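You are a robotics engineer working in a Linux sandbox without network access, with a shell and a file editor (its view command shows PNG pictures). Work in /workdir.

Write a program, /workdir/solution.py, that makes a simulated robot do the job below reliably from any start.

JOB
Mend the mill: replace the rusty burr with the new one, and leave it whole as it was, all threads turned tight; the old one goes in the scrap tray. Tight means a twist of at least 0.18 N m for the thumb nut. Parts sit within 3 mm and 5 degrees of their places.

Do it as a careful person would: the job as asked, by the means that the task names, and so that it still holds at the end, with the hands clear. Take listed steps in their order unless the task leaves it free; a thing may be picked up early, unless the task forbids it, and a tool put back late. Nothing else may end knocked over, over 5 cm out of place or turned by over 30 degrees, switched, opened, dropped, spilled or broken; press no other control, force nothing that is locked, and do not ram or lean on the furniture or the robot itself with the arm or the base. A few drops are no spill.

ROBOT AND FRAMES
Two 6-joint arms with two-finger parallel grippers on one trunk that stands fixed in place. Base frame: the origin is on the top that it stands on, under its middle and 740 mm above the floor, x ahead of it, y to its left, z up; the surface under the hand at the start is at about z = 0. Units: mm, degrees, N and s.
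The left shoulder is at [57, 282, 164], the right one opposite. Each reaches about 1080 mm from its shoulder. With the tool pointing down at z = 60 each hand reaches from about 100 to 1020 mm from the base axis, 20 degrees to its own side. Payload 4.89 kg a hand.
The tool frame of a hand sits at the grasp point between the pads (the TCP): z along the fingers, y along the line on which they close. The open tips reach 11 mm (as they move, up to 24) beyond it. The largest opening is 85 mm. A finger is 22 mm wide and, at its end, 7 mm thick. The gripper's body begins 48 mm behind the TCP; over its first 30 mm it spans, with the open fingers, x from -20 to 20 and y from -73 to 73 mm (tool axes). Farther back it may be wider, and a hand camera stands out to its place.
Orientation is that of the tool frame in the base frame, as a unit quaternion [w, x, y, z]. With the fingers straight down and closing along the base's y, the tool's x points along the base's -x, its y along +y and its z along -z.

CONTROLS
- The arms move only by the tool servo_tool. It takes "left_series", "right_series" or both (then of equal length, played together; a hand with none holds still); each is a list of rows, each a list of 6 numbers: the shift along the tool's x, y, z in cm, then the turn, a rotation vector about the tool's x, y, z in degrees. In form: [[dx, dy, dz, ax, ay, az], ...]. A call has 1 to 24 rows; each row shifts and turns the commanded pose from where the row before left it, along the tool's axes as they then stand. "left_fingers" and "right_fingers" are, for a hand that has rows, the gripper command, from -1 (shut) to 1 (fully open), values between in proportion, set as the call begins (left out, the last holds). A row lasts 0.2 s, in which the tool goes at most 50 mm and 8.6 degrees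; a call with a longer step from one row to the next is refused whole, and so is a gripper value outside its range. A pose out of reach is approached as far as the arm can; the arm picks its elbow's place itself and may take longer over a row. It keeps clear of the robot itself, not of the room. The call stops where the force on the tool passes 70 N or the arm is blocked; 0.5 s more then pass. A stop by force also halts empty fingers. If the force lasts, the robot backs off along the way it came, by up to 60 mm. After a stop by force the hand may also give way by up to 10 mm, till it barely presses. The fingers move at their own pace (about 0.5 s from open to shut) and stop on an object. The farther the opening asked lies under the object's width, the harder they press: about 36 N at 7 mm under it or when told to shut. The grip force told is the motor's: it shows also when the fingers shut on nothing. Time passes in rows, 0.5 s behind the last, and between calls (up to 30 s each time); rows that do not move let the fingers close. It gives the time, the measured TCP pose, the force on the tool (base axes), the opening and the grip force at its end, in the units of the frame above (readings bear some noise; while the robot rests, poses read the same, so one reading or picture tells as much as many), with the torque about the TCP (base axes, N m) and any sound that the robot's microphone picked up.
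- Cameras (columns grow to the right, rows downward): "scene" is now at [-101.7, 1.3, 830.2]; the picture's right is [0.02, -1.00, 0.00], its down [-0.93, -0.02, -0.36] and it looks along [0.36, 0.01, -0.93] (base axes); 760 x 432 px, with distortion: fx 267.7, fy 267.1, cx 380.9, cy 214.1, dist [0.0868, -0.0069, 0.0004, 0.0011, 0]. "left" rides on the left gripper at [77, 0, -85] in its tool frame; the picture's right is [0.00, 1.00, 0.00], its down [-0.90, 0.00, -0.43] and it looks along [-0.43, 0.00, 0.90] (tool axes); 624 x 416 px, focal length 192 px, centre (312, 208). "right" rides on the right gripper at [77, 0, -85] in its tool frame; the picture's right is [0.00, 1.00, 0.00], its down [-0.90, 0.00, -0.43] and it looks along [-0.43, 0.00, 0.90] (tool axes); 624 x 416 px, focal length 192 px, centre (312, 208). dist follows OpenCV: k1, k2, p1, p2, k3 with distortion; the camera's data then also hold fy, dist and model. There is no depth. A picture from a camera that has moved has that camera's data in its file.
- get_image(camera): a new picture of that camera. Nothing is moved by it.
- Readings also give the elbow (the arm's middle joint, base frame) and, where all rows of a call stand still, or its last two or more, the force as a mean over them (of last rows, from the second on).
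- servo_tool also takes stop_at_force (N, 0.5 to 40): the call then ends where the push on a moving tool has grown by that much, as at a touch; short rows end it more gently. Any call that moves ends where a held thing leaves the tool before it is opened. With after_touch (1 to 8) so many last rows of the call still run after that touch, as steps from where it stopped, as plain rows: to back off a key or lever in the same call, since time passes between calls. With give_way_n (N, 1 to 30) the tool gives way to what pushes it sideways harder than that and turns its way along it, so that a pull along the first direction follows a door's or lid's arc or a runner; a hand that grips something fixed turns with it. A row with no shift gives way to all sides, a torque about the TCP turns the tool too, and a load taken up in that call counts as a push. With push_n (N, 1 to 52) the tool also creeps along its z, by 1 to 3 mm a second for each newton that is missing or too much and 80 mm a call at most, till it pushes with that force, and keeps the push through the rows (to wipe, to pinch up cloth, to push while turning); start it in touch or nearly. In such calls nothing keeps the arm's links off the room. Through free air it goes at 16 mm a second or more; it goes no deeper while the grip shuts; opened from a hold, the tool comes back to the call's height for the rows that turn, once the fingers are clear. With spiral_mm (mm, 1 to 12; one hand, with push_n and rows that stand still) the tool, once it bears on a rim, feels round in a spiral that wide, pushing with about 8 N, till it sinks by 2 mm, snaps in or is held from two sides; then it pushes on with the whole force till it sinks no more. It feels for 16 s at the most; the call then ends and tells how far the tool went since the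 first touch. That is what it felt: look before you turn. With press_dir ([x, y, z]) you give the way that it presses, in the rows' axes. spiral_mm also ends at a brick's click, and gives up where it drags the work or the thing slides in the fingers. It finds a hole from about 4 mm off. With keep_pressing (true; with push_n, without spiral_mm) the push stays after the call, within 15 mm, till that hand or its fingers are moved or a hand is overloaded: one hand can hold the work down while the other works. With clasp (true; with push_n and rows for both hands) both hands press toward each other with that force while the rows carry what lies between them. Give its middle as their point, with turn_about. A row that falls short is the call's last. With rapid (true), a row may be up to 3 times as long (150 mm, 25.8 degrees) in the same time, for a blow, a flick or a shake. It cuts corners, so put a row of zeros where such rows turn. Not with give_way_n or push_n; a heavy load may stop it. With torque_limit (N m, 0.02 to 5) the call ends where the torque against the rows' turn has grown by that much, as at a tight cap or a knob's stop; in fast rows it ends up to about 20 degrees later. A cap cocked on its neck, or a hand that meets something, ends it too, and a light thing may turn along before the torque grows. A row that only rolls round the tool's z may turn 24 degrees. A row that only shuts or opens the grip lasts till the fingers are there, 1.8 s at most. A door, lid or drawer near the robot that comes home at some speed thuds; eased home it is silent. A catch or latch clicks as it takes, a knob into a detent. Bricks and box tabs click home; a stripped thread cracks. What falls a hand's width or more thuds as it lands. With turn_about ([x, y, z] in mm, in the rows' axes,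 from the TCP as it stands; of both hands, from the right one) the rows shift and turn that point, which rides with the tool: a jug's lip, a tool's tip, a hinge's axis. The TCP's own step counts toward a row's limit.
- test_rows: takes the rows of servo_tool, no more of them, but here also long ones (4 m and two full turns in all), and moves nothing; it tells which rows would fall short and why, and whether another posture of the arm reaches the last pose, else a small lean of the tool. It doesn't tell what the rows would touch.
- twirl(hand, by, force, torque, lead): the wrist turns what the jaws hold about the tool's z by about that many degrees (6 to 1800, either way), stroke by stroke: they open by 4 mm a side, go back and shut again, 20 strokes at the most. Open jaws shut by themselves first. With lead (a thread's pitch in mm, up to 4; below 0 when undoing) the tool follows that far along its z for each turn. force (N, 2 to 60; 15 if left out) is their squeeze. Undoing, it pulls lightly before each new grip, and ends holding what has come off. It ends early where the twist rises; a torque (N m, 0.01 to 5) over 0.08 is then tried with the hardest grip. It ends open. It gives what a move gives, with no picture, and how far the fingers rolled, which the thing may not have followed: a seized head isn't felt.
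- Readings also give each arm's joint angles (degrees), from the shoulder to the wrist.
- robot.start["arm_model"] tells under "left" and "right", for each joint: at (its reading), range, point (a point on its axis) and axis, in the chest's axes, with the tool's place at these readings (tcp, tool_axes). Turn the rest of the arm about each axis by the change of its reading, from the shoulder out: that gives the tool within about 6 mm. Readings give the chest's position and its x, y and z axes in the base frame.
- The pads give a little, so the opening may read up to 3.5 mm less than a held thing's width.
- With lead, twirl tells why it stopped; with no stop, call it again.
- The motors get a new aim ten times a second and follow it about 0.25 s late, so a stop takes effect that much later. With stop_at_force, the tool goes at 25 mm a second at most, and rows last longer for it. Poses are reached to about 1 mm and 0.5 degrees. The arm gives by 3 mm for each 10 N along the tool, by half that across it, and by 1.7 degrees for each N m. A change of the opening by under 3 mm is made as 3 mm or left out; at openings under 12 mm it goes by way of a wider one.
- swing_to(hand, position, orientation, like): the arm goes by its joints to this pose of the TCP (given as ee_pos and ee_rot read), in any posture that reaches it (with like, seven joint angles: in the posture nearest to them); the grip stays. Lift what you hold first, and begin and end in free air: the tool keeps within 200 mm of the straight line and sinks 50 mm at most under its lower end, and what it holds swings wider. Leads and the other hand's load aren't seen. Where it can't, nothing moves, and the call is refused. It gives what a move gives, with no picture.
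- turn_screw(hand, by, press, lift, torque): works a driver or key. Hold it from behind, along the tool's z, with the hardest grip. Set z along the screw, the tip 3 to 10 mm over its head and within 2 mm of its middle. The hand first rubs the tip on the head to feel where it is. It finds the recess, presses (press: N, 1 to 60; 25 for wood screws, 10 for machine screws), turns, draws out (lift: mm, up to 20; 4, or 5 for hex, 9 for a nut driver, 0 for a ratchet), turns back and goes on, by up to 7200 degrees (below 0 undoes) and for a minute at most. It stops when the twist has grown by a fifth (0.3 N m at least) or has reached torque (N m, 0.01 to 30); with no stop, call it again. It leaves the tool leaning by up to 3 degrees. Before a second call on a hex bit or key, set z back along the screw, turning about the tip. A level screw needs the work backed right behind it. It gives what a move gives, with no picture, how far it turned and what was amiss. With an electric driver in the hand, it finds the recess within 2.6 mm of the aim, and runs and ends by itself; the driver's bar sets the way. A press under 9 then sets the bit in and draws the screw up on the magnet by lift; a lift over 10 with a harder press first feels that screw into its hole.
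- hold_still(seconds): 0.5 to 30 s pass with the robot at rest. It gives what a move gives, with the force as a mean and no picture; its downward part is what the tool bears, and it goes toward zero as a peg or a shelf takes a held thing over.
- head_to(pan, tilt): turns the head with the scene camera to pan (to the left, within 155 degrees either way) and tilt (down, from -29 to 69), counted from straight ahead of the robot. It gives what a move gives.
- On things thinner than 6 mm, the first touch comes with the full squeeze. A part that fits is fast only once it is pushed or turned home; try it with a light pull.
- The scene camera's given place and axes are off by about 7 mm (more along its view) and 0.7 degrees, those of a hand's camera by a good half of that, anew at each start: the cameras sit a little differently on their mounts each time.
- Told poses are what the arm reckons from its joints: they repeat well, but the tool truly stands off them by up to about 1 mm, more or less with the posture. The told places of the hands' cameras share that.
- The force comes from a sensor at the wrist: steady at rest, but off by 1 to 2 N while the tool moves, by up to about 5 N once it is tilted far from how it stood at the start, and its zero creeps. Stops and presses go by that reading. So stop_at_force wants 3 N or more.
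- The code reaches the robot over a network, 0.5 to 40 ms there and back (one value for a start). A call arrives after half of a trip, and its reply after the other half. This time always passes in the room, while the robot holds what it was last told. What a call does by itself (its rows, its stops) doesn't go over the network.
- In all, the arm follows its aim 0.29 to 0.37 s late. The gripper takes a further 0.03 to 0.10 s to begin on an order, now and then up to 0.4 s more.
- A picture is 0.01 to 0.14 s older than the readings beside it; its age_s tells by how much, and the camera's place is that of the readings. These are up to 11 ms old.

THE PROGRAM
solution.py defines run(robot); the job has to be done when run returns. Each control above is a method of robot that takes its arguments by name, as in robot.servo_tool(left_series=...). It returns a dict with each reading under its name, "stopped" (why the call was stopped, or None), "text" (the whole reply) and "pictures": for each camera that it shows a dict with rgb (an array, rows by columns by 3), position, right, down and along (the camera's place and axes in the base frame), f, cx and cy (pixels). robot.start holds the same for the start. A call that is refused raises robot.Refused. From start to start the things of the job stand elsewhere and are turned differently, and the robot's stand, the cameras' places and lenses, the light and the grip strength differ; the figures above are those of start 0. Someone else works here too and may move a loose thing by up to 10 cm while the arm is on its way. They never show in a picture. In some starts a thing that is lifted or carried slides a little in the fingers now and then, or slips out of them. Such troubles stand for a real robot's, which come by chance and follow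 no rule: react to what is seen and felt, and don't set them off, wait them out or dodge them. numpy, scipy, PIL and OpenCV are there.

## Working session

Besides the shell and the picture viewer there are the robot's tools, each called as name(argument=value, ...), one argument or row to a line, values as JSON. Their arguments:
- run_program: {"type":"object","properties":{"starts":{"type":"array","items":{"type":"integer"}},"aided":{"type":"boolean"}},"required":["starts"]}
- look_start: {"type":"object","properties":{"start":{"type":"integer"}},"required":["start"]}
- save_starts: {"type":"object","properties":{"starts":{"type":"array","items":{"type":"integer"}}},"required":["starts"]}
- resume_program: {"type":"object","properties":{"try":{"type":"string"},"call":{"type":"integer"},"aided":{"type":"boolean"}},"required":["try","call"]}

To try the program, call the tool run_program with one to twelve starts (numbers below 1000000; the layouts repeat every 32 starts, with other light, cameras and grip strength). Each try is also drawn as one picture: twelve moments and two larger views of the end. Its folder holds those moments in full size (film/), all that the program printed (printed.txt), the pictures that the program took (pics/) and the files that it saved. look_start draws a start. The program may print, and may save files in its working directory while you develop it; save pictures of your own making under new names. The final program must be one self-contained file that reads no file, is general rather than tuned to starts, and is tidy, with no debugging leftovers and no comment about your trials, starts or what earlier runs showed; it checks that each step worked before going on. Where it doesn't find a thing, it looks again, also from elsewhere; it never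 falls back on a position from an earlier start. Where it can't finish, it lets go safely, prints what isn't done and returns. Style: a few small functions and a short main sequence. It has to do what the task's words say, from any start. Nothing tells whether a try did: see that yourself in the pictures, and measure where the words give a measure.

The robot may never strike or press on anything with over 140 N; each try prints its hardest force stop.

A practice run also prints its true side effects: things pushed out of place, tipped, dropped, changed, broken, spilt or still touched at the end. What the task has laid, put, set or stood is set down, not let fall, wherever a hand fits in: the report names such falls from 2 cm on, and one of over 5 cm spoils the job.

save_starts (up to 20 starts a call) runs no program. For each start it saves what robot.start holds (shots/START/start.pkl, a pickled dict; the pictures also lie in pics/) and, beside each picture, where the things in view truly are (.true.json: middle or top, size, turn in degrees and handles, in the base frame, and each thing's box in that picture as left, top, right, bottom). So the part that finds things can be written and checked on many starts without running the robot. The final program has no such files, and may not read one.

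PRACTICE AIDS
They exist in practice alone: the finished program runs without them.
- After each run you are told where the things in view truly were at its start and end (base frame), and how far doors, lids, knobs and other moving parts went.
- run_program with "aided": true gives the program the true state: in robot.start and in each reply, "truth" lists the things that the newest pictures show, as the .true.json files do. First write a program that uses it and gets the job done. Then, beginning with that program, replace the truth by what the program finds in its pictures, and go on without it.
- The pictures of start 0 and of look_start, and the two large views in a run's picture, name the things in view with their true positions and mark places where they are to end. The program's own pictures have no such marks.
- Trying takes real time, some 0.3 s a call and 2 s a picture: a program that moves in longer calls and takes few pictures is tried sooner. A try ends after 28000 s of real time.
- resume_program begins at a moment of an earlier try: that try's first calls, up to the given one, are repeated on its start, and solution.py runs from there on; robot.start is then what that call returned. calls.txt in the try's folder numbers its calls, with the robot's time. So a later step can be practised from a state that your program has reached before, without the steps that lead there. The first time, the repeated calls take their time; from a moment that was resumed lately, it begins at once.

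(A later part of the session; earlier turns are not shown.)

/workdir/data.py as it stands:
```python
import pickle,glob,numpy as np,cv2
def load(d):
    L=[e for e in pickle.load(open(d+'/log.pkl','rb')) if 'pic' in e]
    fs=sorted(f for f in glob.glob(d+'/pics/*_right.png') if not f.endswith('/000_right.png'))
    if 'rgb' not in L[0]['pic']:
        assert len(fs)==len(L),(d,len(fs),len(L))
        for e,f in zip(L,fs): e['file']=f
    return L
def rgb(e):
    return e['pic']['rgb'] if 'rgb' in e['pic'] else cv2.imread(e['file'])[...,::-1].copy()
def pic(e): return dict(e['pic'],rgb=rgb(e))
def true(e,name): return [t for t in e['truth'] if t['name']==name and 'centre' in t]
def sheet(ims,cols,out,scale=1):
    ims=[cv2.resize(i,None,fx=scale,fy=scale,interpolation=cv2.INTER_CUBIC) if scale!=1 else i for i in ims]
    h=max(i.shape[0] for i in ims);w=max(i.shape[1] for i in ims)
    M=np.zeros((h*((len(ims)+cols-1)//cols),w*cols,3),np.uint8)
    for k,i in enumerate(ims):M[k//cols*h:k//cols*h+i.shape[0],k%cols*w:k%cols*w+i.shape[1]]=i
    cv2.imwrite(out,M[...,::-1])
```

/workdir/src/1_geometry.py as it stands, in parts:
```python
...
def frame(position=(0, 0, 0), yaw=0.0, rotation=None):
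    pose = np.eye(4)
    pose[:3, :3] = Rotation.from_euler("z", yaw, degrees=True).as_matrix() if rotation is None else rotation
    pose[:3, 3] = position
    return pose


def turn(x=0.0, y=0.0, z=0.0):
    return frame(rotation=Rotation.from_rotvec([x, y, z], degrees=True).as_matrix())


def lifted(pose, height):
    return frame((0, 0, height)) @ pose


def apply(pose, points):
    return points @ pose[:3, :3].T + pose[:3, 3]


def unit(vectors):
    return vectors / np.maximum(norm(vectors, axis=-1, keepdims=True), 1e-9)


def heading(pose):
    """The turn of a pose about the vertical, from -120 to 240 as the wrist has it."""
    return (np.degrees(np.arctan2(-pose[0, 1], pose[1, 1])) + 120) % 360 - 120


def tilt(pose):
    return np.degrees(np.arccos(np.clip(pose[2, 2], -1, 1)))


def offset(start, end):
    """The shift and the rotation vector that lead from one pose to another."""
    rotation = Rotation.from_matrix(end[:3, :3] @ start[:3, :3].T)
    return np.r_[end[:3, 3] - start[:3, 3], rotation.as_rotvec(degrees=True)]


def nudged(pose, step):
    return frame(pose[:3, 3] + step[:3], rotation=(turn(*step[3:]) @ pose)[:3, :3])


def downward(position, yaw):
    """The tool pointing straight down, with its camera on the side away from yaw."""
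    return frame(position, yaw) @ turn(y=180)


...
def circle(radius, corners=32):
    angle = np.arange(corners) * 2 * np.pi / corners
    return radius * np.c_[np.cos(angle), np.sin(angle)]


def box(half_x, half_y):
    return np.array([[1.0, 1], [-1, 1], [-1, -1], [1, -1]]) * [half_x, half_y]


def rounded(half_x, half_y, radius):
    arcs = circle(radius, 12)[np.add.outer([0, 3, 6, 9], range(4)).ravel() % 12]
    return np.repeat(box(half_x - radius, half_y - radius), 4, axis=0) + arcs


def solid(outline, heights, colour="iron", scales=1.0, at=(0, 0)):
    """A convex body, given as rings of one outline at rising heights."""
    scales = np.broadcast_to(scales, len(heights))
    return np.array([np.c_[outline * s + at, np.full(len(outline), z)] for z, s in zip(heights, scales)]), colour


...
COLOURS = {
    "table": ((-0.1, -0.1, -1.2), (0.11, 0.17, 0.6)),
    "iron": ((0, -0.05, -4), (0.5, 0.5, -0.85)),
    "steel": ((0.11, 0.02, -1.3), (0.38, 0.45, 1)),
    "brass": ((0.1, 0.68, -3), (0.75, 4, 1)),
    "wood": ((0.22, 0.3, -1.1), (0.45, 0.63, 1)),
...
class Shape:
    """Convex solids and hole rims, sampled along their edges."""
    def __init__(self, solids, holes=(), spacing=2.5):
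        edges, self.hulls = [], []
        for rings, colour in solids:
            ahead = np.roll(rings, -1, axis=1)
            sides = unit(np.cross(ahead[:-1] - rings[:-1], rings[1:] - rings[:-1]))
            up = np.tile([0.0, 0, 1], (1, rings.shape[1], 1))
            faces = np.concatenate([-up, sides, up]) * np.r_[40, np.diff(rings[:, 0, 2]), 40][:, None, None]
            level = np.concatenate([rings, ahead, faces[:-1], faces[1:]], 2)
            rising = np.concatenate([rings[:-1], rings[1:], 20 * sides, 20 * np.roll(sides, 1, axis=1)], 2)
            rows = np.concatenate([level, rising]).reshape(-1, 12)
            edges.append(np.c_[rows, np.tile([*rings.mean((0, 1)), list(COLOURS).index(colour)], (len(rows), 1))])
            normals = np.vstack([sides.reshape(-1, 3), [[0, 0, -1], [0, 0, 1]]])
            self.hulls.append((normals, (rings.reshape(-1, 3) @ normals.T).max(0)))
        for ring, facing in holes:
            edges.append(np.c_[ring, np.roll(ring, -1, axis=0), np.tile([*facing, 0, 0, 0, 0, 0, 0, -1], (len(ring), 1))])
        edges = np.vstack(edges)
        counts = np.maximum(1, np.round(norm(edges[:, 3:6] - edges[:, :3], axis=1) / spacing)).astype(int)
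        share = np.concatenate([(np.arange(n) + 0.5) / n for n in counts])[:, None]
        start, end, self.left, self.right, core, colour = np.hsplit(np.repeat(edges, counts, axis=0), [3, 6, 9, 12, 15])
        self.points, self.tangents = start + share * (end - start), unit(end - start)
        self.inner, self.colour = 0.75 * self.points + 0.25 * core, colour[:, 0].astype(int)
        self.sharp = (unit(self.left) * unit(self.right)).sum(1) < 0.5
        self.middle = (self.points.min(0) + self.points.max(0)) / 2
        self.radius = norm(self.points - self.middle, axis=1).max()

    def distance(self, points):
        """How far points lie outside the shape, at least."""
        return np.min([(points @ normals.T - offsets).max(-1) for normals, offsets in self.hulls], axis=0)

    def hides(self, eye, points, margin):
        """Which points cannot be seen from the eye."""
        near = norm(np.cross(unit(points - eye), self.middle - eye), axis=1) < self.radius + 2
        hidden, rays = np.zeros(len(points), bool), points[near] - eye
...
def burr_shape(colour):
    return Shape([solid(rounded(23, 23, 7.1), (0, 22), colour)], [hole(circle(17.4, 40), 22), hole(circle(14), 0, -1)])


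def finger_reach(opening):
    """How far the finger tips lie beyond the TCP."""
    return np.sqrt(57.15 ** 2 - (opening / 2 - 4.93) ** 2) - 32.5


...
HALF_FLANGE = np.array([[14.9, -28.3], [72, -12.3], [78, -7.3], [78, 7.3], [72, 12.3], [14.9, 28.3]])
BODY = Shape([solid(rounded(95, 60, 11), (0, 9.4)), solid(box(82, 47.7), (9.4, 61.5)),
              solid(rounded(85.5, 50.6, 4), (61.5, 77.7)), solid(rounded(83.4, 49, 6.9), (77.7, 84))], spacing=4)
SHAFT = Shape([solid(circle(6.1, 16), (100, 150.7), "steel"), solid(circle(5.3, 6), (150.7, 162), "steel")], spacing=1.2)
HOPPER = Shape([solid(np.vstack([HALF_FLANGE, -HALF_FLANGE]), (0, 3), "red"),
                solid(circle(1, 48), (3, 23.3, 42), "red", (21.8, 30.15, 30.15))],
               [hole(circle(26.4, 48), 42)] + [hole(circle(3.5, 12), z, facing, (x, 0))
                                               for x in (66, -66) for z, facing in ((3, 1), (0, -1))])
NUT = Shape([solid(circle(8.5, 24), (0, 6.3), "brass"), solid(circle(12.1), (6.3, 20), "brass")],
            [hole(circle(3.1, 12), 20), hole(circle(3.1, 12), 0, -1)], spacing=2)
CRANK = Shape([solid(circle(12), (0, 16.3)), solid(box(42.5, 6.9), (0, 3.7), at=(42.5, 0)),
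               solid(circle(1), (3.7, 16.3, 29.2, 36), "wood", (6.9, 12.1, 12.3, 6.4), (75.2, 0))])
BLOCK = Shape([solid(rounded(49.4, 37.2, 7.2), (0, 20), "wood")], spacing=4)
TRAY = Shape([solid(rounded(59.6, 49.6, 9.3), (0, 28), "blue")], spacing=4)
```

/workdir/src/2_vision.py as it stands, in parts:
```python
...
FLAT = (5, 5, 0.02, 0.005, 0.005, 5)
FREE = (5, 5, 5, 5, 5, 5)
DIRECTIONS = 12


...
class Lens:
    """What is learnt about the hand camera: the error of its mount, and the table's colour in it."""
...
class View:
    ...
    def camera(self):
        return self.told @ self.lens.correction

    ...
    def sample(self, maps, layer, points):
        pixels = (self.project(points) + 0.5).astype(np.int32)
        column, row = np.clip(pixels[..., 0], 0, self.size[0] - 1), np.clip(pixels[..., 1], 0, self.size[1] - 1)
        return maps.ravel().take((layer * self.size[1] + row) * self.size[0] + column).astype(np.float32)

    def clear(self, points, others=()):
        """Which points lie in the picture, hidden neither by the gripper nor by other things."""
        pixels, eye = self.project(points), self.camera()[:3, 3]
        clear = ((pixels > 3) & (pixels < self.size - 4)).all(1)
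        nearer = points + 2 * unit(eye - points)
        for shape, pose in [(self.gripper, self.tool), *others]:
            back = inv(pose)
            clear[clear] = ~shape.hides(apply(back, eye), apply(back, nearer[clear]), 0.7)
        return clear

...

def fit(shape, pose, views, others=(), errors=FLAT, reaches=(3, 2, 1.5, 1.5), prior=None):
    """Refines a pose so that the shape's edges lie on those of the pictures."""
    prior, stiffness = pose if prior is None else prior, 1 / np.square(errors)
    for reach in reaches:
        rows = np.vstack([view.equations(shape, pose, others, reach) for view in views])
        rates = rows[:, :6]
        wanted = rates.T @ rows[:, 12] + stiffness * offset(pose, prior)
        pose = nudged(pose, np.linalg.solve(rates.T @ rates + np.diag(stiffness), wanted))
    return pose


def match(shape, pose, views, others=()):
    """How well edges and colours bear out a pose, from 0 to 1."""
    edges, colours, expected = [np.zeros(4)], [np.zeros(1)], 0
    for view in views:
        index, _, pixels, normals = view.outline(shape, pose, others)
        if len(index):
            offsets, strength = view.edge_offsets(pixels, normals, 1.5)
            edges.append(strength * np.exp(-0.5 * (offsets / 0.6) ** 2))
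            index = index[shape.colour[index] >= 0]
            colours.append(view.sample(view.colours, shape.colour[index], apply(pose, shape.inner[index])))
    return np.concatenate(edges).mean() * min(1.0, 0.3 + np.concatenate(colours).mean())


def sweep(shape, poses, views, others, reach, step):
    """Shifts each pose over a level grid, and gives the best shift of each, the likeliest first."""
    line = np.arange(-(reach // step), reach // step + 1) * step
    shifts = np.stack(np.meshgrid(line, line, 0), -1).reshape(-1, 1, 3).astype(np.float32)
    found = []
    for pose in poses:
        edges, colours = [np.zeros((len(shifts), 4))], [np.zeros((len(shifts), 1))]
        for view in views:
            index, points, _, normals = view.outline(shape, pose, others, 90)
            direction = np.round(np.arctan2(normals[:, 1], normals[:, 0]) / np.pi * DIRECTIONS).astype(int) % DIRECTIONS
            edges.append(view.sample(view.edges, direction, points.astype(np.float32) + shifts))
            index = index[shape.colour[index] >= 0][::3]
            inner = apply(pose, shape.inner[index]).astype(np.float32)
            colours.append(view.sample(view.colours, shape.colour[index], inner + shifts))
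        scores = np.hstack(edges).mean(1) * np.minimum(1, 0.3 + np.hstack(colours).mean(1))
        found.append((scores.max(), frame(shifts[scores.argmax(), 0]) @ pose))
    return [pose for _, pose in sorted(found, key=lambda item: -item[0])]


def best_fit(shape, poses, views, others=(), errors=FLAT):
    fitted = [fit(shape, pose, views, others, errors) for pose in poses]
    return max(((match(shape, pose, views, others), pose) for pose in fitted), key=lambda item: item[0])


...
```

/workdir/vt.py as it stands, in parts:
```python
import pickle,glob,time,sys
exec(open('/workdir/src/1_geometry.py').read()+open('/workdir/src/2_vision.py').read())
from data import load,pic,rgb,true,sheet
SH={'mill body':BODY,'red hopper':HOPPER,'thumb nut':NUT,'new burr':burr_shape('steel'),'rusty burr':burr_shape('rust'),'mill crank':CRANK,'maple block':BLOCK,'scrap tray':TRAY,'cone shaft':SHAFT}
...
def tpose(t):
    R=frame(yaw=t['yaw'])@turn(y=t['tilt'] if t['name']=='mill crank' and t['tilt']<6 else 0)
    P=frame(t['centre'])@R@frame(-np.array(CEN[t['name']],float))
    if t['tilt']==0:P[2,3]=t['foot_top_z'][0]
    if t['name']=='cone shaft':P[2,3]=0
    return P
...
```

View /tmp/b.png

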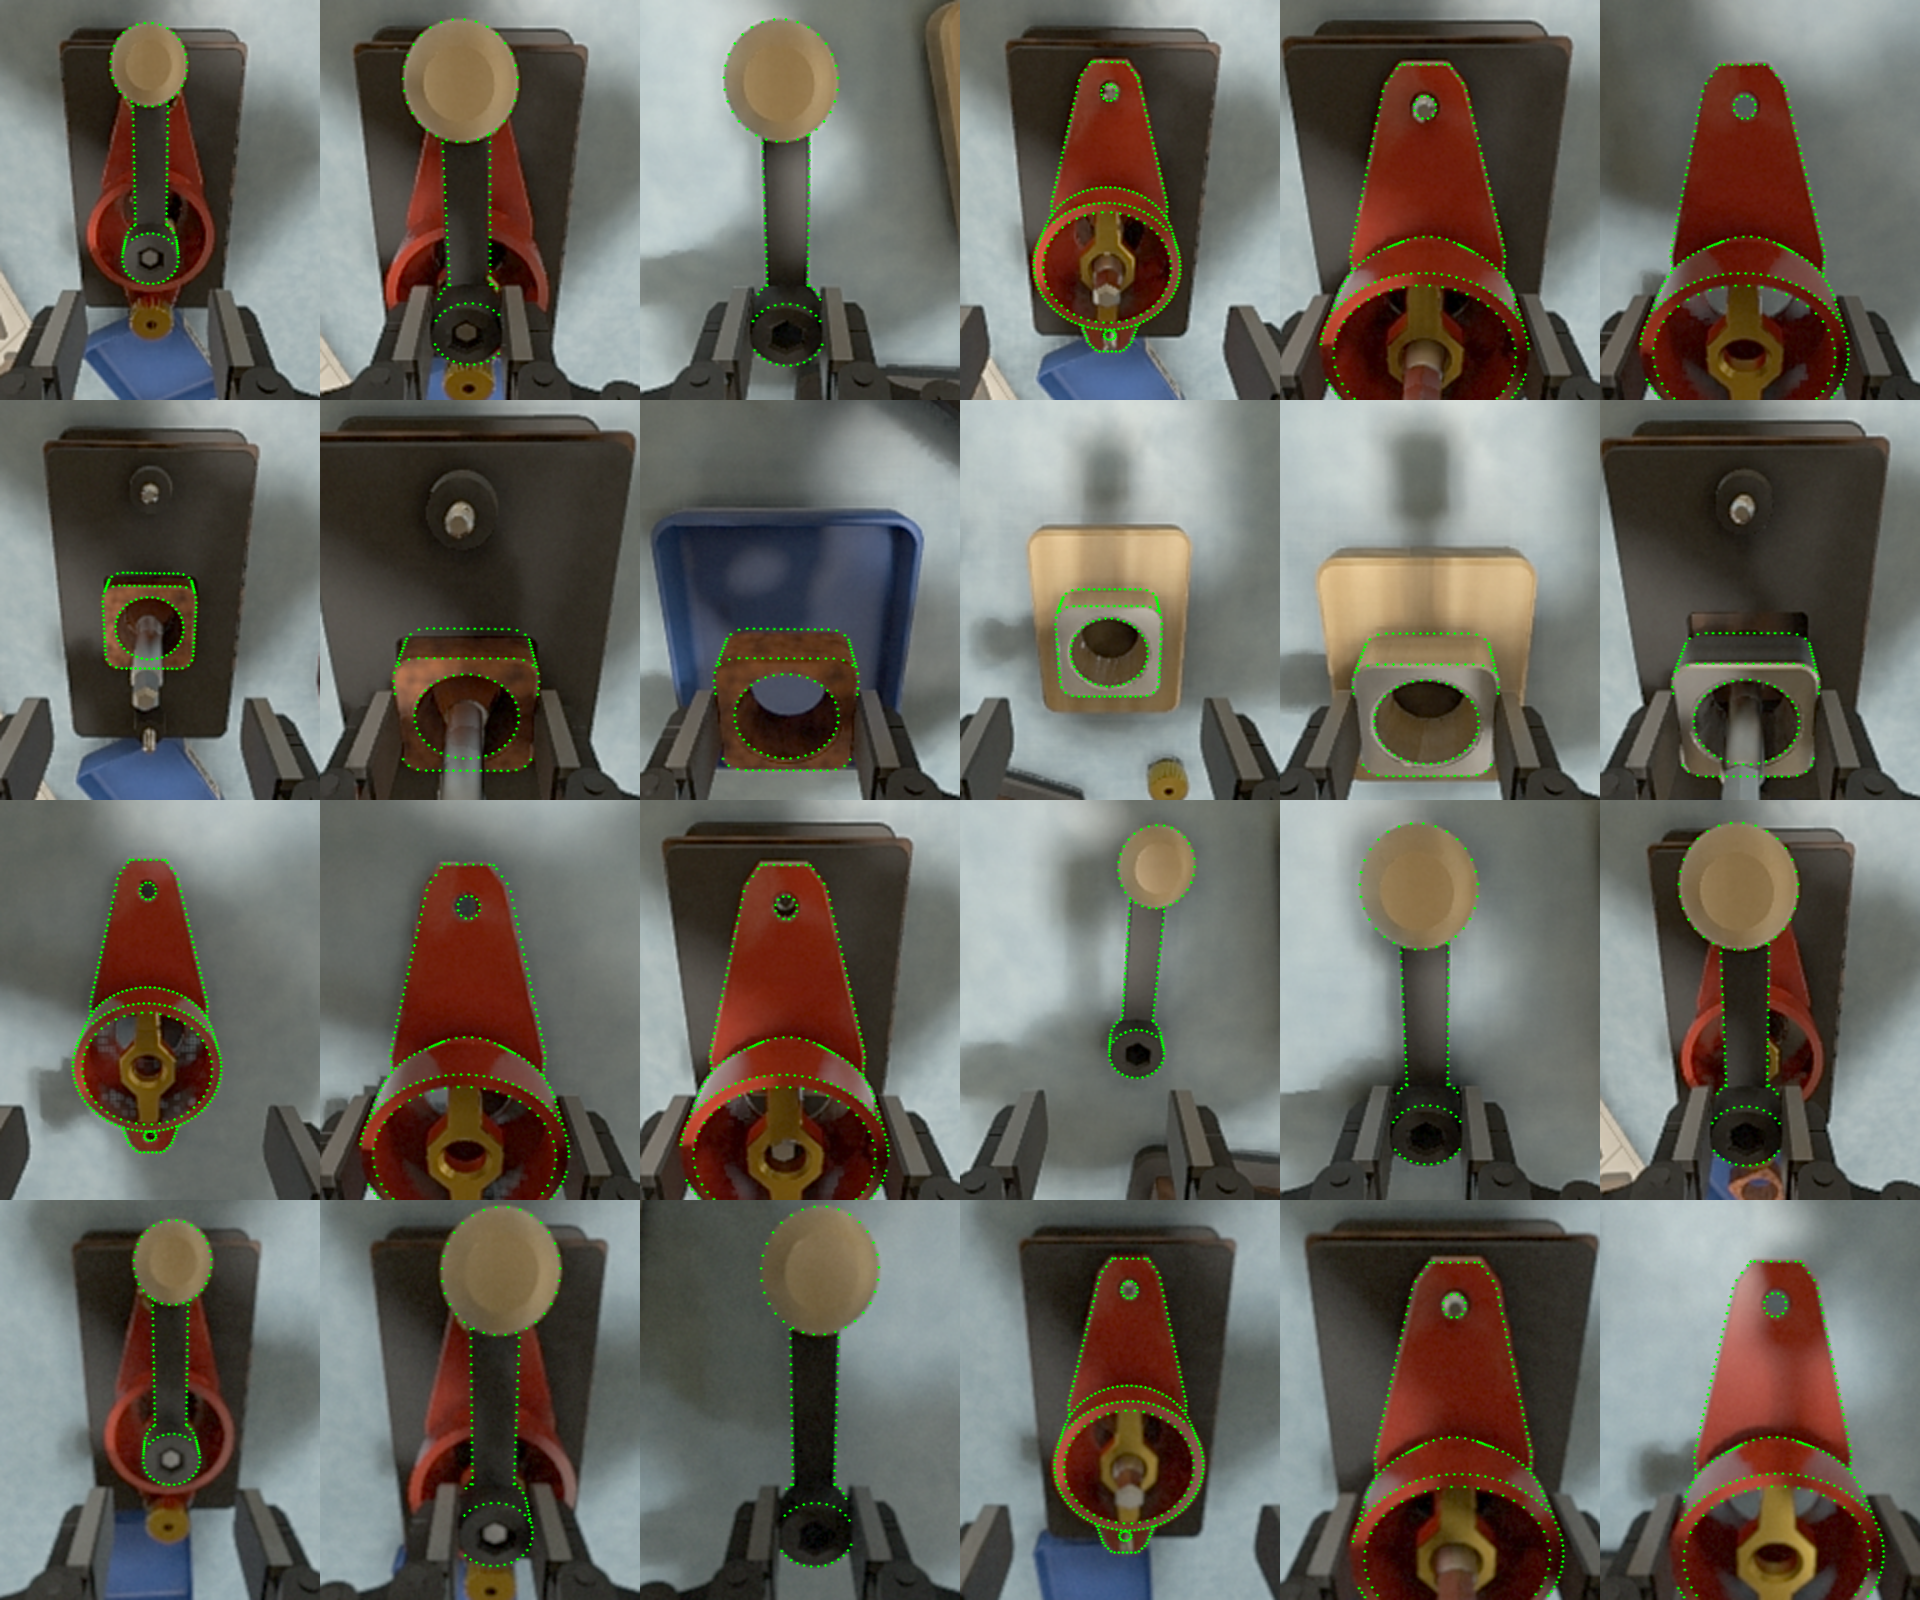

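```bash
cd /workdir; python3 - <<'E'
import pickle,glob,numpy as np,collections
ex=collections.Counter()
for d in sorted(glob.glob('runs/019_*')):
    L=pickle.load(open(d+'/log.pkl','rb'));on=False;line=''
    for e in L:
        if e['tag']=='grip thumb nut' and e['p'][2]>100:on=True;line=''
        if e['tag'] in('held thumb nut',) and on:on=False;print(d[-7:],line[-150:])
        if on and e['tag']=='move' and e['w']<30: line+=(' |' if e['yaw']<0 else '')+' %.1f'%e['F'][2]
        if e['tag']=='move':
            for l in e['ex']:ex[''.join(c for c in l if not c.isdigit())[:170]]+=1
for k,v in ex.most_common(14):print(v,k)
E
grep -rh -i -A3 "test_rows" --include=printed.txt runs | head -10; grep -n "test_rows" *.py | head
```

```text
start10  | 0.0 0.1 | 0.2 3.2 | 0.4 2.8 | -0.1 2.6 | 0.0 2.4 | 0.0 -2.6 | 0.1 -2.2 | 0.4 -1.4 -1.3 -1.0 -0.8
start10  | 1.2 2.7 | -0.4 2.8 | 0.7 2.4 | -0.3 0.0 | -0.1 1.7 | -0.6 -2.6 | 0.0 -2.8 | 0.1 -2.2 | -0.5 -1.6 -1.1 -1.5 -1.2
start12  | 0.0 2.7 | 0.9 3.6 | 1.0 4.5 | 0.1 3.8 | 0.4 2.6 | 0.1 -1.5 -7.5 -2.4 | 0.8 -1.6 | 0.9 -1.0 -0.3 -0.1 -0.5
start12  | 1.2 2.5 | 1.1 2.8 | 0.1 3.1 | 0.5 3.3 | 0.7 2.5 | 0.4 -2.6 | 0.6 -2.7 | 0.8 -0.4 -0.1 -0.6 -0.5
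start14  | 0.8 3.3 | 0.7 3.0 | 1.0 2.7 | 1.1 3.5 | 0.7 3.0 | 1.0 -2.9 | 1.3 -2.6 | 1.1 -0.3 -0.5 -0.2 -0.6
start15  | 0.4 2.9 | 0.8 2.7 | 0.4 2.6 | 0.7 2.5 | 0.6 3.3 | -0.1 -5.7 | 1.1 -1.0 -9.0 -3.4 | 0.7 -0.1 -1.2 -0.7 -0.7
start15 | -0.3 3.1 | 0.3 -2.4 | -0.2 -2.1 -6.1 -2.3 | 0.2 -0.8 -2.2 0.7 | 0.3 -0.8 -0.9 1.3 | 0.1 -1.6 -2.1 0.3 | 0.4 -1.1 -1.8 -0.9 | 0.1 -0.9 -1.0 -1.1 -0.9
start17  | 1.2 1.5 | -0.4 1.2 | -0.6 0.9 | 0.3 -0.2 | 0.1 2.4 | -0.1 -3.9 | 0.3 -3.8 | 0.9 -1.7 | -0.5 -1.6 -1.7 -2.2 -1.9
start17  | -0.1 1.5 | 0.0 1.2 | -0.1 1.8 | -0.2 1.7 | 0.2 1.1 | -0.8 -3.2 | -0.1 -3.3 | -0.1 -1.2 -1.3 -1.7 -1.7
start18  | 1.0 3.1 | 0.0 2.3 | -0.5 3.3 | -0.3 3.1 | -0.5 2.5 | -0.6 -2.7 | -0.4 -1.3 -7.2 -1.7 | -0.4 -1.2 -1.2 -1.6 -0.9
start18  | 0.9 3.2 | 0.3 2.2 | 0.4 2.7 | 0.5 2.5 | 0.2 1.9 | -0.6 -3.6 | 0.5 -3.9 | 0.5 -0.6 -0.8 -0.2 -0.4
_start2  | -0.1 2.8 | 0.5 2.8 | 0.0 2.8 | 0.2 2.0 | 0.1 2.7 | 0.4 -3.3 | 0.4 -3.5 | -0.1 -0.8 -0.5 -1.0 -1.6
_start2  | 1.9 3.1 | 0.9 2.6 | 0.5 2.6 | 0.8 3.5 | 0.2 2.7 | 0.2 -3.0 | -0.1 -2.6 -8.8 -3.7 | 0.6 0.0 -0.6 -1.5 -0.9
_start4  | 0.1 2.3 | 0.0 2.3 | -0.2 3.1 | 0.5 2.8 | 0.5 1.7 | -0.6 -3.0 | -0.2 -3.6 | 0.1 -1.0 -1.6 -1.2 -0.9
_start4  | 0.0 2.5 | -0.2 2.5 | -0.2 1.8 | -0.2 -0.3 | -0.2 2.9 | -0.1 -3.2 | 0.3 -2.2 | -0.2 -1.3 -1.1 -1.2 -1.3
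_start5  | 0.0 2.0 | 0.4 2.5 | 0.2 2.5 | 0.4 2.3 | 0.3 2.9 | 0.4 -3.0 | 0.1 -3.6 | -0.1 -1.1 -1.1 -0.9 -1.2
_start5  | -0.1 2.6 | 0.4 1.9 | 0.4 2.5 | 0.6 1.8 | 0.5 2.0 | -0.3 -2.7 | 0.1 -2.9 | 0.1 -0.7 -1.0 -0.9 -1.1
_start7  | 1.1 3.5 | 0.6 2.2 | 0.9 2.4 | 0.9 3.9 | 0.4 2.9 | 0.7 -2.3 | 0.7 -2.6 | 0.8 -0.3 -0.8 -1.0 -0.9
_start7  | 0.1 0.5 | 0.5 2.5 | 0.1 2.8 | 0.3 2.6 | 0.4 2.4 | 0.1 -3.2 | 0.4 -3.0 | 0.3 -0.4 -0.5 -1.1 -1.0
_start8  | 0.2 3.0 | 0.6 3.4 | 0.9 3.5 | 0.3 2.9 | 1.6 2.9 | 0.9 -1.8 | 1.0 -1.2 -6.1 -1.5 | 1.0 -0.8 -0.6 -0.7 -0.3
_start8  | 1.0 2.8 | 0.5 2.7 | 0.8 3.5 | 0.8 2.8 | 0.4 2.6 | 0.7 -2.3 | 0.9 -1.9 | 1.0 -0.5 -0.6 -0.9 -0.3
_start9  | -0.1 0.4 | 0.4 3.5 | 0.4 3.1 | 0.7 3.7 | 0.0 2.9 | 0.5 -1.9 | 0.4 -2.3 | 0.5 -0.6 0.1 -1.0 -0.8
_start9  | 1.6 3.0 | 0.3 0.1 | 0.4 2.5 | 0.4 3.5 | 0.3 3.1 | 0.8 -1.4 | 0.2 -2.0 | 0.7 -0.7 -1.2 0.5 | 0.3 -0.4 -1.8 -0.7 -0.6
85 stopped in row  (right hand): the force on the tool changed by as much as was asked; the commanded pose now lies on the row's line, as far along as the tool got
13 stopped in row  (right hand): the torque grew by the amount asked; the commanded pose is now the measured one
7 stopped in row  (right hand): the held thing left the tool; the commanded pose is now the measured one
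3 heard: thud
1 right hand out of reach, approached as far as the arm can: row  (row : joint  at its end ( is at the shoulder); short by . mm and . degrees)
e1.py:18:        r=robot.test_rows(right_series=rows);print('TEST',name,len(rows),r['text'][:400])
e2.py:20:        r=robot.test_rows(right_series=rows)
```

```bash
cd /workdir; sed -n 12,26p e2.py; grep -rh "TEST" --include=printed.txt runs | cut -c1-420 | sed -n '1p;4p;9p;14p'; grep -rh -i "short" --include=printed.txt runs | cut -c1-400 | head -3; tail -3 runs/019_start4/calls.txt
```

```text
    m=T(r,'mill body')[0];C=np.array(m['centre'][:2]);psi=m['yaw'];th=psi+180;u=np.array([np.cos(np.radians(psi)),np.sin(np.radians(psi))])
    tray=T(r,'scrap tray');nb=T(r,'new burr')[0]
    a.go([*C,240],down(th));a.servo(Z)
    def test(name,way):
        keep=a.cmd;rows=[]
        for p,R in way:
            rows+=a.rows(p,R,step=150,ang=30);a.cmd=(np.array(p,float),R)
        a.cmd=keep
        r=robot.test_rows(right_series=rows)
        if 'every row' not in r['text']:print('X',name,len(rows),r['text'][:170].replace('right hand would fall short: ',''))
    for k,N in enumerate((C+66*u,C-66*u)):
        test('nut+%d'%k,[([*N,230],down(th)),([*N,136],down(th)),([*N,136],down(210))])
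        test('nut-%d'%k,[([*N,230],down(th)),([*N,136],down(th)),([*N,136],down(0)),([*N,136],down(-80))])
    test('burr',[([*C,114],down(th))])
    if tray:
TEST nut+ 7 every row is in reach
TEST nut- 8 right hand would fall short: row 1, 2, 3, 4, 5, 6, 7, 8 (row 1: the arm would meet the other arm; short by 65.0 mm and 0.0 degrees; no clear posture reaches the last pose from here)
TEST nut+ 7 every row is in reach
TEST tray 4 right hand would fall short: row 2, 3, 4 (row 2: the arm would meet the other arm; short by 31.0 mm and 0.0 degrees; no clear posture reaches the last pose from here; it does with the tool turned by [-7.0, 13.0, 0.0] degrees about the base axes)
X tray0 5 row 5 (row 5: the arm would meet the other arm; short by 52.0 mm and 0.0 degrees; no clear posture reaches the last pose from here; it does w
TEST nut+ 7 right hand would fall short: row 1, 2, 3, 4, 5, 6, 7 (row 1: the arm would meet the other arm; short by 65.0 mm and 0.0 degrees; no clear posture reaches the last pose from here)
TEST nut- 8 right hand would fall short: row 1, 2, 3, 4, 5, 6, 7, 8 (row 1: the arm would meet the other arm; short by 65.0 mm and 0.0 degrees; no clear posture reaches the last pose from here)
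365 559.3 s get_image
366 560.5 s servo_tool
367 560.5 s get_image
```

```bash
cd /workdir; python3 - <<'E'
s=open('src/1_geometry.py').read()
s=s.replace('''def downward(position, yaw):
    """The tool pointing straight down, with its camera on the side away from yaw."""
    return frame(position, yaw) @ turn(y=180)
''','''def at_height(pose, height):
    return lifted(pose, height - pose[2, 3])


def spun(pose, angle):
    return nudged(pose, (0, 0, 0, 0, 0, angle))


def downward(position, yaw):
    """The tool pointing straight down, with its camera on the side away from yaw."""
    return frame(position, yaw) @ turn(y=180)


def between(start, goal, step, angle=8.4):
    """Evenly spaced poses from one to another, by a turn about the vertical that the wrist can make."""
    swing = heading(goal) - heading(start)
    change = offset(start, spun(goal, -swing))
    count = int(max(norm(change[:3]) / step, (abs(swing) + norm(change[3:])) / angle)) + 1
    return np.array([spun(nudged(start, change * share), swing * share) for share in np.linspace(0, 1, count + 1)])
''')
old=s[s.index('BODY = Shape'):s.index('SHAFT = Shape')]
s=s.replace(old,'''BODY = Shape([solid(rounded(95, 60, 11), (0, 9.4)), solid(box(82, 47.7), (9.4, 61.5)),
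              solid(rounded(85.5, 50.6, 4), (61.5, 77.7)), solid(rounded(83.4, 49, 6.9), (77.7, 84))]
             + [solid(circle(9, 12), (84, 100), at=(x, 0)) for x in (66, -66)]
             + [solid(circle(3, 8), (100, 115), "steel", at=(x, 0)) for x in (66, -66)], spacing=4)
''')
s=s.replace('''TRAY = Shape([solid(rounded(59.6, 49.6, 9.3), (0, 28), "blue")], spacing=4)''','''TRAY = Shape([solid(rounded(59.6, 49.6, 9.3), (0, 4), "blue")]
             + [solid(box(52, 1.5), (4, 28), "blue", at=(0, y)) for y in (48.1, -48.1)]
             + [solid(box(1.5, 42), (4, 28), "blue", at=(x, 0)) for x in (58.1, -58.1)], spacing=4)''')
s=s.replace('''        """How far points lie outside the shape, at least."""
        return np.min([(points @ normals.T - offsets).max(-1) for normals, offsets in self.hulls], axis=0)
''','''        """How far points lie outside the shape, at least."""
        distance = norm(points - self.middle, axis=-1) - self.radius
        near = distance < 80
        distance[near] = np.min([(points[near] @ normals.T - offsets).max(-1) for normals, offsets in self.hulls], axis=0)
        return distance
''')
s=s.replace('''        self.radius = norm(self.points - self.middle, axis=1).max()
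''','''        self.radius = norm(self.points - self.middle, axis=1).max()
        self.sparse = self.points[np.unique(self.points // 10, axis=0, return_index=True)[1]]
''')
open('src/1_geometry.py','w').write(s)

s=open('src/2_vision.py').read()
s=s.replace('''FREE = (5, 5, 5, 5, 5, 5)
''','''FREE = (5, 5, 5, 5, 5, 5)
HELD = (0.2, 0.2, 3, 1, 1, 4)
''')
s=s.replace('reaches=(3, 2, 1.5, 1.5), prior=None):','reaches=(3, 3, 2, 2, 1.5, 1.5, 1.5)):')
s=s.replace("prior, stiffness = pose if prior is None else prior, 1 / np.square(errors)","prior, stiffness = pose, 1 / np.square(errors)")
s=s.replace("edges, colours, expected = [np.zeros(4)], [np.zeros(1)], 0","edges, colours = [np.zeros(4)], [np.zeros(1)]")
s=s.replace('''def sweep(shape, poses, views, others, reach, step):
    """Shifts each pose over a level grid, and gives the best shift of each, the likeliest first."""''','''def sweep(shape, poses, views, others, reach, step, rises=0):
    """Shifts each pose over a grid, and gives the best shift of each, the likeliest first."""''')
s=s.replace("np.meshgrid(line, line, 0)","np.meshgrid(line, line, rises)")
open('src/2_vision.py','w').write(s)
E
cat > src/3_hand.py <<'E'


# ---------------------------------------------------------------- the hand

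STILL = [[0.0] * 6]
ARM_BASE = np.array([60.0, -420.0])


class Failure(Exception):
    """The job cannot go on."""


class Mishap(Exception):
    """A step went wrong, and is worth another attempt."""


def rows_along(poses):
    steps = [offset(np.eye(4), inv(before) @ after) for before, after in zip(poses, poses[1:])]
    return [(step / [10, 10, 10, 1, 1, 1]).tolist() for step in steps]


def roll(angle):
    """Rows that turn the downward tool about the vertical."""
    count = int(abs(angle) / 23.9) + 1
    return [[0, 0, 0, 0, 0, -angle / count]] * count


def rise(height):
    return [[0, 0, -height / 10, 0, 0, 0]]


class Hand:
    """One arm. It keeps track of the commanded pose (aim), from which rows are counted."""

    def __init__(self, robot, side):
        self.robot, self.side, self.reply = robot, side, robot.start
        self.aim, self.load = self.pose(), None

    def read(self, name):
        return np.array(self.reply[f"{self.side}_{name}"], float)

    def pose(self):
        return frame(self.read("ee_pos"), rotation=Rotation.from_quat(np.roll(self.read("ee_rot"), -1)).as_matrix())

    def play(self, rows, opening=None, **options):
        """Plays rows, and tells whether they were stopped."""
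        options[f"{self.side}_series"] = np.array(rows, float).tolist()
        if opening is not None:
            options[f"{self.side}_fingers"] = opening / 42.5 - 1
        start, self.reply = self.aim[:3, 3], self.robot.servo_tool(**options)
        for row in rows:
            self.aim = self.aim @ frame(10 * np.array(row[:3])) @ turn(*row[3:])
        stopped, way = self.reply["stopped"], unit(self.aim[:3, 3] - start)
        if stopped and "row's line" in stopped:
            self.aim = frame(start + way * (way @ (self.read("ee_pos") - start)), rotation=self.aim[:3, :3])
        elif stopped or "push_n" in options or "out of reach" in self.reply["text"] or not self.is_at(self.aim):
            self.aim = self.pose()
        if self.load and self.read("width") < self.load.width - 5:
            part, self.load = self.load, None
            part.pose = self.pose() @ part.held
            raise Mishap(f"the {part.name} slipped out of the fingers")
        return bool(stopped)

    def is_at(self, pose):
        return np.abs(offset(self.pose(), pose)).max() < 3.5

    def move(self, goal, opening=None, step=40, **options):
        rows = rows_along(between(self.aim, goal, step)) + STILL
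        return any(self.play(rows[first:first + 24], opening, **options) for first in range(0, len(rows), 24))

    def grip(self, opening):
        self.play(STILL * 2, opening)
        return self.read("width")

    def reaches(self, goal):
        """Whether the arm can go to a pose from above."""
        stops = [self.aim, at_height(self.aim, 220), at_height(goal, 220), goal]
        rows = sum((rows_along(between(start, end, 200, 30)) for start, end in zip(stops, stops[1:])), [])
        return "every row" in self.robot.test_rows(**{f"{self.side}_series": rows})["text"]


def placed_balls(poses, balls):
    """Balls (centre and radius) that ride with a pose, for each of many poses."""
    centres = balls[:, :3] @ poses[:, :3, :3].transpose(0, 2, 1) + poses[:, None, :3, 3]
    return np.dstack([centres, np.broadcast_to(balls[:, 3], centres.shape[:2])])


def finger_balls(opening):
    tip, half = finger_reach(opening), opening / 2
    balls = [(x, half + 3.5, tip - depth, 3.5) for x in (-9, 0, 9) for depth in (3.5, 12, 21)]
    balls = np.array(balls + [(0, half + 10, tip - 34, 10), (0, half + 17, tip - 50, 15), (0, half + 11, -62, 20)])
    return np.vstack([balls, balls * [1, -1, 1, 1]])


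def hand_balls(tools, opening):
    """The right hand with its camera and wrist as balls, for each of many tool poses."""
    body = [(0, 0, -72, 22), (0, 0, -115, 40), (0, 0, -160, 42), (0, 0, -200, 45), (45, 0, -115, 20), (77, 0, -95, 26)]
    wrist = tools[:, :3, 3] - 242 * tools[:, :3, 2]
    outward = wrist[:, :2] - ARM_BASE
    plane = np.arctan2(outward[:, 1], outward[:, 0]) - np.arcsin(134 / np.maximum(norm(outward, axis=1), 135))
    across = np.c_[-np.sin(plane), np.cos(plane), 0 * plane]
    housing = wrist + 100 * unit(np.cross(across, tools[:, :3, 2]))
    joints = np.stack([wrist, housing, housing - 64 * across, housing - 127 * across], 1)
    joints = np.dstack([joints, np.full(joints.shape[:2], 52)])
    return np.hstack([placed_balls(tools, np.vstack([finger_balls(opening), body])), joints])
E
cat > src/4_things.py <<'E'


# ---------------------------------------------------------------- things and space

class Thing:
    """Something on the table. Its colour gathers round its waist, and it looks the same after a turn by period."""

    def __init__(self, name, shape, colour, waist, size, period):
        self.name, self.shape, self.colour, self.period = name, shape, colour, period
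        self.waist, self.size = np.array(waist, float), size
        self.pose, self.mounted = None, False


class Part(Thing):
    """A loose part of the mill.

    seat: its pose on the mill; entry: how far above that it begins to engage; force: the push that seats it.
    grip: the TCP's height above its foot, the opening to approach with, and its width in the fingers.
    yaws: the turns of the hand against it with which it can be fitted; flips: those with which it can be tipped over.
    """

    def __init__(self, looks, seat, entry, force, grip, yaws, flips):
        super().__init__(*looks)
        self.seat, self.entry, self.force, self.yaws, self.flips = seat, entry, force, yaws, flips
        self.grip_height, self.opening, self.width = grip
        self.held = None


def new_burr(name, colour):
    looks = name, burr_shape(colour), colour, (0, 0, 11), 40, 90
    return Part(looks, frame((0, 0, 78)), 12, 6, (37, 64, 46.1), range(0, 360, 90), range(0, 360, 90))


def new_nut(x):
    looks = "thumb nut", NUT, "brass", (0, 0, 13), 22, 0
    return Part(looks, frame((x, 0, 104)), 9, 5, (29, 42, 25.6), range(0, 360, 30), range(0, 360, 15))


def new_hopper():
    looks = "hopper", HOPPER, "red", (0, 0, 32), 50, 180
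    return Part(looks, frame((0, 0, 100)), 22, 6, (38.3, 78, 60.1), (0, 180, 25, -25, 155, 205), (90, 270))


def new_crank():
    looks = "crank", CRANK, "wood", (75.2, 0, 23), 24, 360
    return Part(looks, frame((0, 0, 147.4)), 19, 12, (25.6, 42, 23.2), (0, 25, -25, 50, -50), (90, 270))


CELL = 8
GRID = np.mgrid[0:560:CELL, -440:520:CELL, CELL / 2:290:CELL].transpose(1, 2, 3, 0)


class Space:
    """How far it is to the things that have no model. All counts as filled until a picture shows it empty."""

    def __init__(self):
        self.empty, self.field = np.zeros(GRID.shape[:3], bool), None

    def carve(self, views, known):
        for shape, pose in known:
            self.empty[~self.empty] = shape.distance(apply(inv(pose), GRID[~self.empty])) < CELL
        for view in views:
            points, eye = GRID[~self.empty], view.camera()[:3, 3]
            ground = eye + (points - eye) * eye[2] / np.maximum(eye[2] - points[:, 2:], 1)
            explained = (view.colour("table", points) > 0.5) | ~view.clear(ground, known)
            self.empty[~self.empty] = explained & view.clear(points, known) & (points[:, 2] < eye[2])
        filled = np.logical_and.accumulate(~self.empty, axis=2)
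        filled &= ndimage.binary_opening(filled[..., 0], np.ones((2, 2)))[..., None]
        outside, inside = ndimage.distance_transform_edt(~filled), ndimage.distance_transform_edt(filled)
        self.field = CELL * np.where(filled, 0.5 - inside, outside - 0.5)

    def distance(self, points):
        return ndimage.map_coordinates(self.field, np.moveaxis((points - GRID[0, 0, 0]) / CELL, -1, 0), order=1, mode="nearest")


def colour_peaks(thing, points, views, others, weight):
    """The places of a grid at which the pictures agree best on the thing's colour, the likeliest first."""
    flat, total, count = points.reshape(-1, 3), 0, 0.5
    for view in views:
        seen = view.clear(flat, others)
        total, count = total + seen * view.colour(thing.colour, flat), count + seen
    share = ((total / count) ** 2).reshape(points.shape[:-1])
    share = weight * ndimage.gaussian_filter(share * (weight > 0), thing.size / CELL / 3, mode="constant")
    peaks = (share == ndimage.maximum_filter(share, 2 * thing.size // CELL + 1)) & (share > 0.05 * share.max())
    return points[peaks][np.argsort(-share[peaks])]


def fit_standing(thing, place, views, others):
    """The best pose of a thing that stands on the table near a place."""
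    poses = [frame((*place[:2], 0), yaw) for yaw in range(0, thing.period, 6)]
    return best_fit(thing.shape, sweep(thing.shape, poses, views, others, 36, 3)[:4], views, others)


def fit_lying(part, place, views, others):
    """The best pose of a part that lies any way up near a place."""
    yaws = {side: range(0, 360 if side % 180 else max(part.period, 1), 10) for side in (0, 90, 180, 270)}
    sides = list(yaws) if part.period == 360 else (0, 90, 180)
    poses = [frame(place, yaw) @ turn(x=side) @ frame(-part.waist) for side in sides for yaw in yaws[side]]
    poses = sweep(part.shape, poses, views, others, 10, 2, range(-10, 11, 2))
    by_side = [pose for side in (0, 90, 180) for pose in [p for p in poses if abs(tilt(p) - side) < 45][:3]]
    score, pose = best_fit(part.shape, by_side, views, others, FREE)
    return best_fit(part.shape, [pose], views, others, FREE)
E
python3 - <<'E'
s=open('/workdir/src/2_vision.py').read()
s=s.replace('''    def clear(self, points, others=()):''','''    def colour(self, name, points):
        return self.sample(self.colours, list(COLOURS).index(name), points)

    def clear(self, points, others=()):''')
open('/workdir/src/2_vision.py','w').write(s)
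s=open('/workdir/vt.py').read()
s=s.replace("exec(open('/workdir/src/1_geometry.py').read()+open('/workdir/src/2_vision.py').read())","exec(''.join(open(f).read() for f in sorted(glob.glob('/workdir/src/[1-8]_*.py'))))")
open('/workdir/vt.py','w').write(s)
E
cat > /tmp/t5.py <<'E'
exec(open('/workdir/vt.py').read())
cal=pickle.load(open('cal.pkl','rb'));ims=[]
mill=Thing('mill body',BODY,'iron',(0,0,60),90,180);tray=Thing('scrap tray',TRAY,'blue',(0,0,12),80,180);block=Thing('maple block',BLOCK,'wood',(0,0,20),60,180)
for d in sorted(glob.glob('runs/019_*')):
    t0=time.time();L=load(d);lens=Lens(pic(L[1]));V=[view(e,lens) for e in L[:6]]
    tr={t['name']+str(t['centre'][1]>L[2]['p'][1] if t['name']=='thumb nut' else ''):t for e in L[:6] for t in e['truth'] if t['name'] in SH and 'centre' in t}
    known=[(SH[t['name']],tpose(t)) for t in tr.values()];line=d[-7:]
    for th in(mill,tray,block):
        T=tpose(tr[th.name]) if th.name in tr else np.eye(4);vv=V[1:2] if th is mill else V
        oth=[] if th is mill else [k for k,n in zip(known,tr) if n not in('scrap tray','maple block','new burr')]
        pts=GRID[:,:,int(th.waist[2]/CELL)]
        line+=' || '+th.name[-5:]
        for p in colour_peaks(th,pts,V[:2] if th is mill else V,oth,1.)[:3]:
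            s,P=fit_standing(th,p,vv,oth);line+=' %.2f d%.0f'%(s,norm(offset(T,P)[:2]))
            if norm(offset(T,P)[:2])<20:line+=' y%.0f'%((offset(T,P)[5]+90)%180-90)
        lens.correction=cal[d]
    t1=time.time();sp=Space();sp.carve(V,known);print(line,'%.1f %.1f'%(t1-t0,time.time()-t1))
    H=(sp.field<0).sum(2)*CELL;im=cv2.applyColorMap(np.clip(H*.88,0,255).astype(np.uint8),cv2.COLORMAP_TURBO)[...,::-1].copy();im[H==0]=255
    for sh,P in known:im[sh.distance(apply(inv(P),GRID)).min(2)<2]=120
    ims.append(cv2.resize(im[::-1,::-1],None,fx=4,fy=4,interpolation=0))
sheet(ims,4,'/tmp/a.png')
E
python3 /tmp/t5.py
```

```text
start10 ||  body 0.18 d474 0.14 d342 0.29 d21 ||  tray 0.52 d3 y0 || block 0.23 d351 0.54 d1 y-0 0.13 d697 10.0 3.3
start12 ||  body 0.16 d471 0.13 d400 0.21 d56 ||  tray 0.41 d2 y0 || block 0.38 d0 y1 0.21 d287 0.29 d247 10.7 3.1
start14 ||  body 0.18 d510 0.15 d370 0.34 d14 y-1 ||  tray 0.45 d2 y1 || block 0.48 d2 y0 0.22 d329 0.34 d265 9.2 3.1
start15 ||  body 0.20 d503 0.14 d397 0.29 d23 ||  tray 0.49 d1 y0 || block 0.56 d1 y0 0.26 d331 0.34 d266 9.7 3.3
start17 ||  body 0.17 d458 0.14 d422 0.16 d39 ||  tray 0.42 d3 y-1 || block 0.22 d704 0.50 d1 y-0 0.21 d321 10.1 3.2
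start18 ||  body 0.16 d407 0.18 d483 0.29 d26 ||  tray 0.45 d1 y1 || block 0.35 d739 0.52 d0 y-1 0.27 d292 10.2 3.1
_start2 ||  body 0.14 d476 0.15 d361 0.26 d30 ||  tray 0.47 d1 y-1 || block 0.51 d1 y-1 0.25 d337 0.32 d287 9.6 3.0
_start4 ||  body 0.20 d454 0.16 d387 0.25 d21 ||  tray 0.50 d2 y1 || block 0.57 d0 y0 0.27 d310 0.30 d247 9.6 3.0
_start5 ||  body 0.15 d459 0.13 d372 0.44 d1 y1 ||  tray 0.38 d3 y2 || block 0.47 d1 y-1 0.25 d357 0.13 d708 9.1 2.9
_start7 ||  body 0.19 d429 0.17 d376 0.33 d61 ||  tray 0.44 d3 y-1 || block 0.23 d292 0.62 d1 y0 0.15 d709 9.0 2.9
_start8 ||  body 0.16 d578 0.16 d322 0.35 d10 y1 ||  tray 0.40 d2 y1 || block 0.39 d1 y-1 0.23 d333 0.36 d247 9.0 2.8
_start9 ||  body 0.19 d477 0.22 d328 0.58 d5 y0 ||  tray 0.52 d2 y-1 || block 0.61 d2 y1 0.26 d337 0.16 d700 9.0 3.2
```

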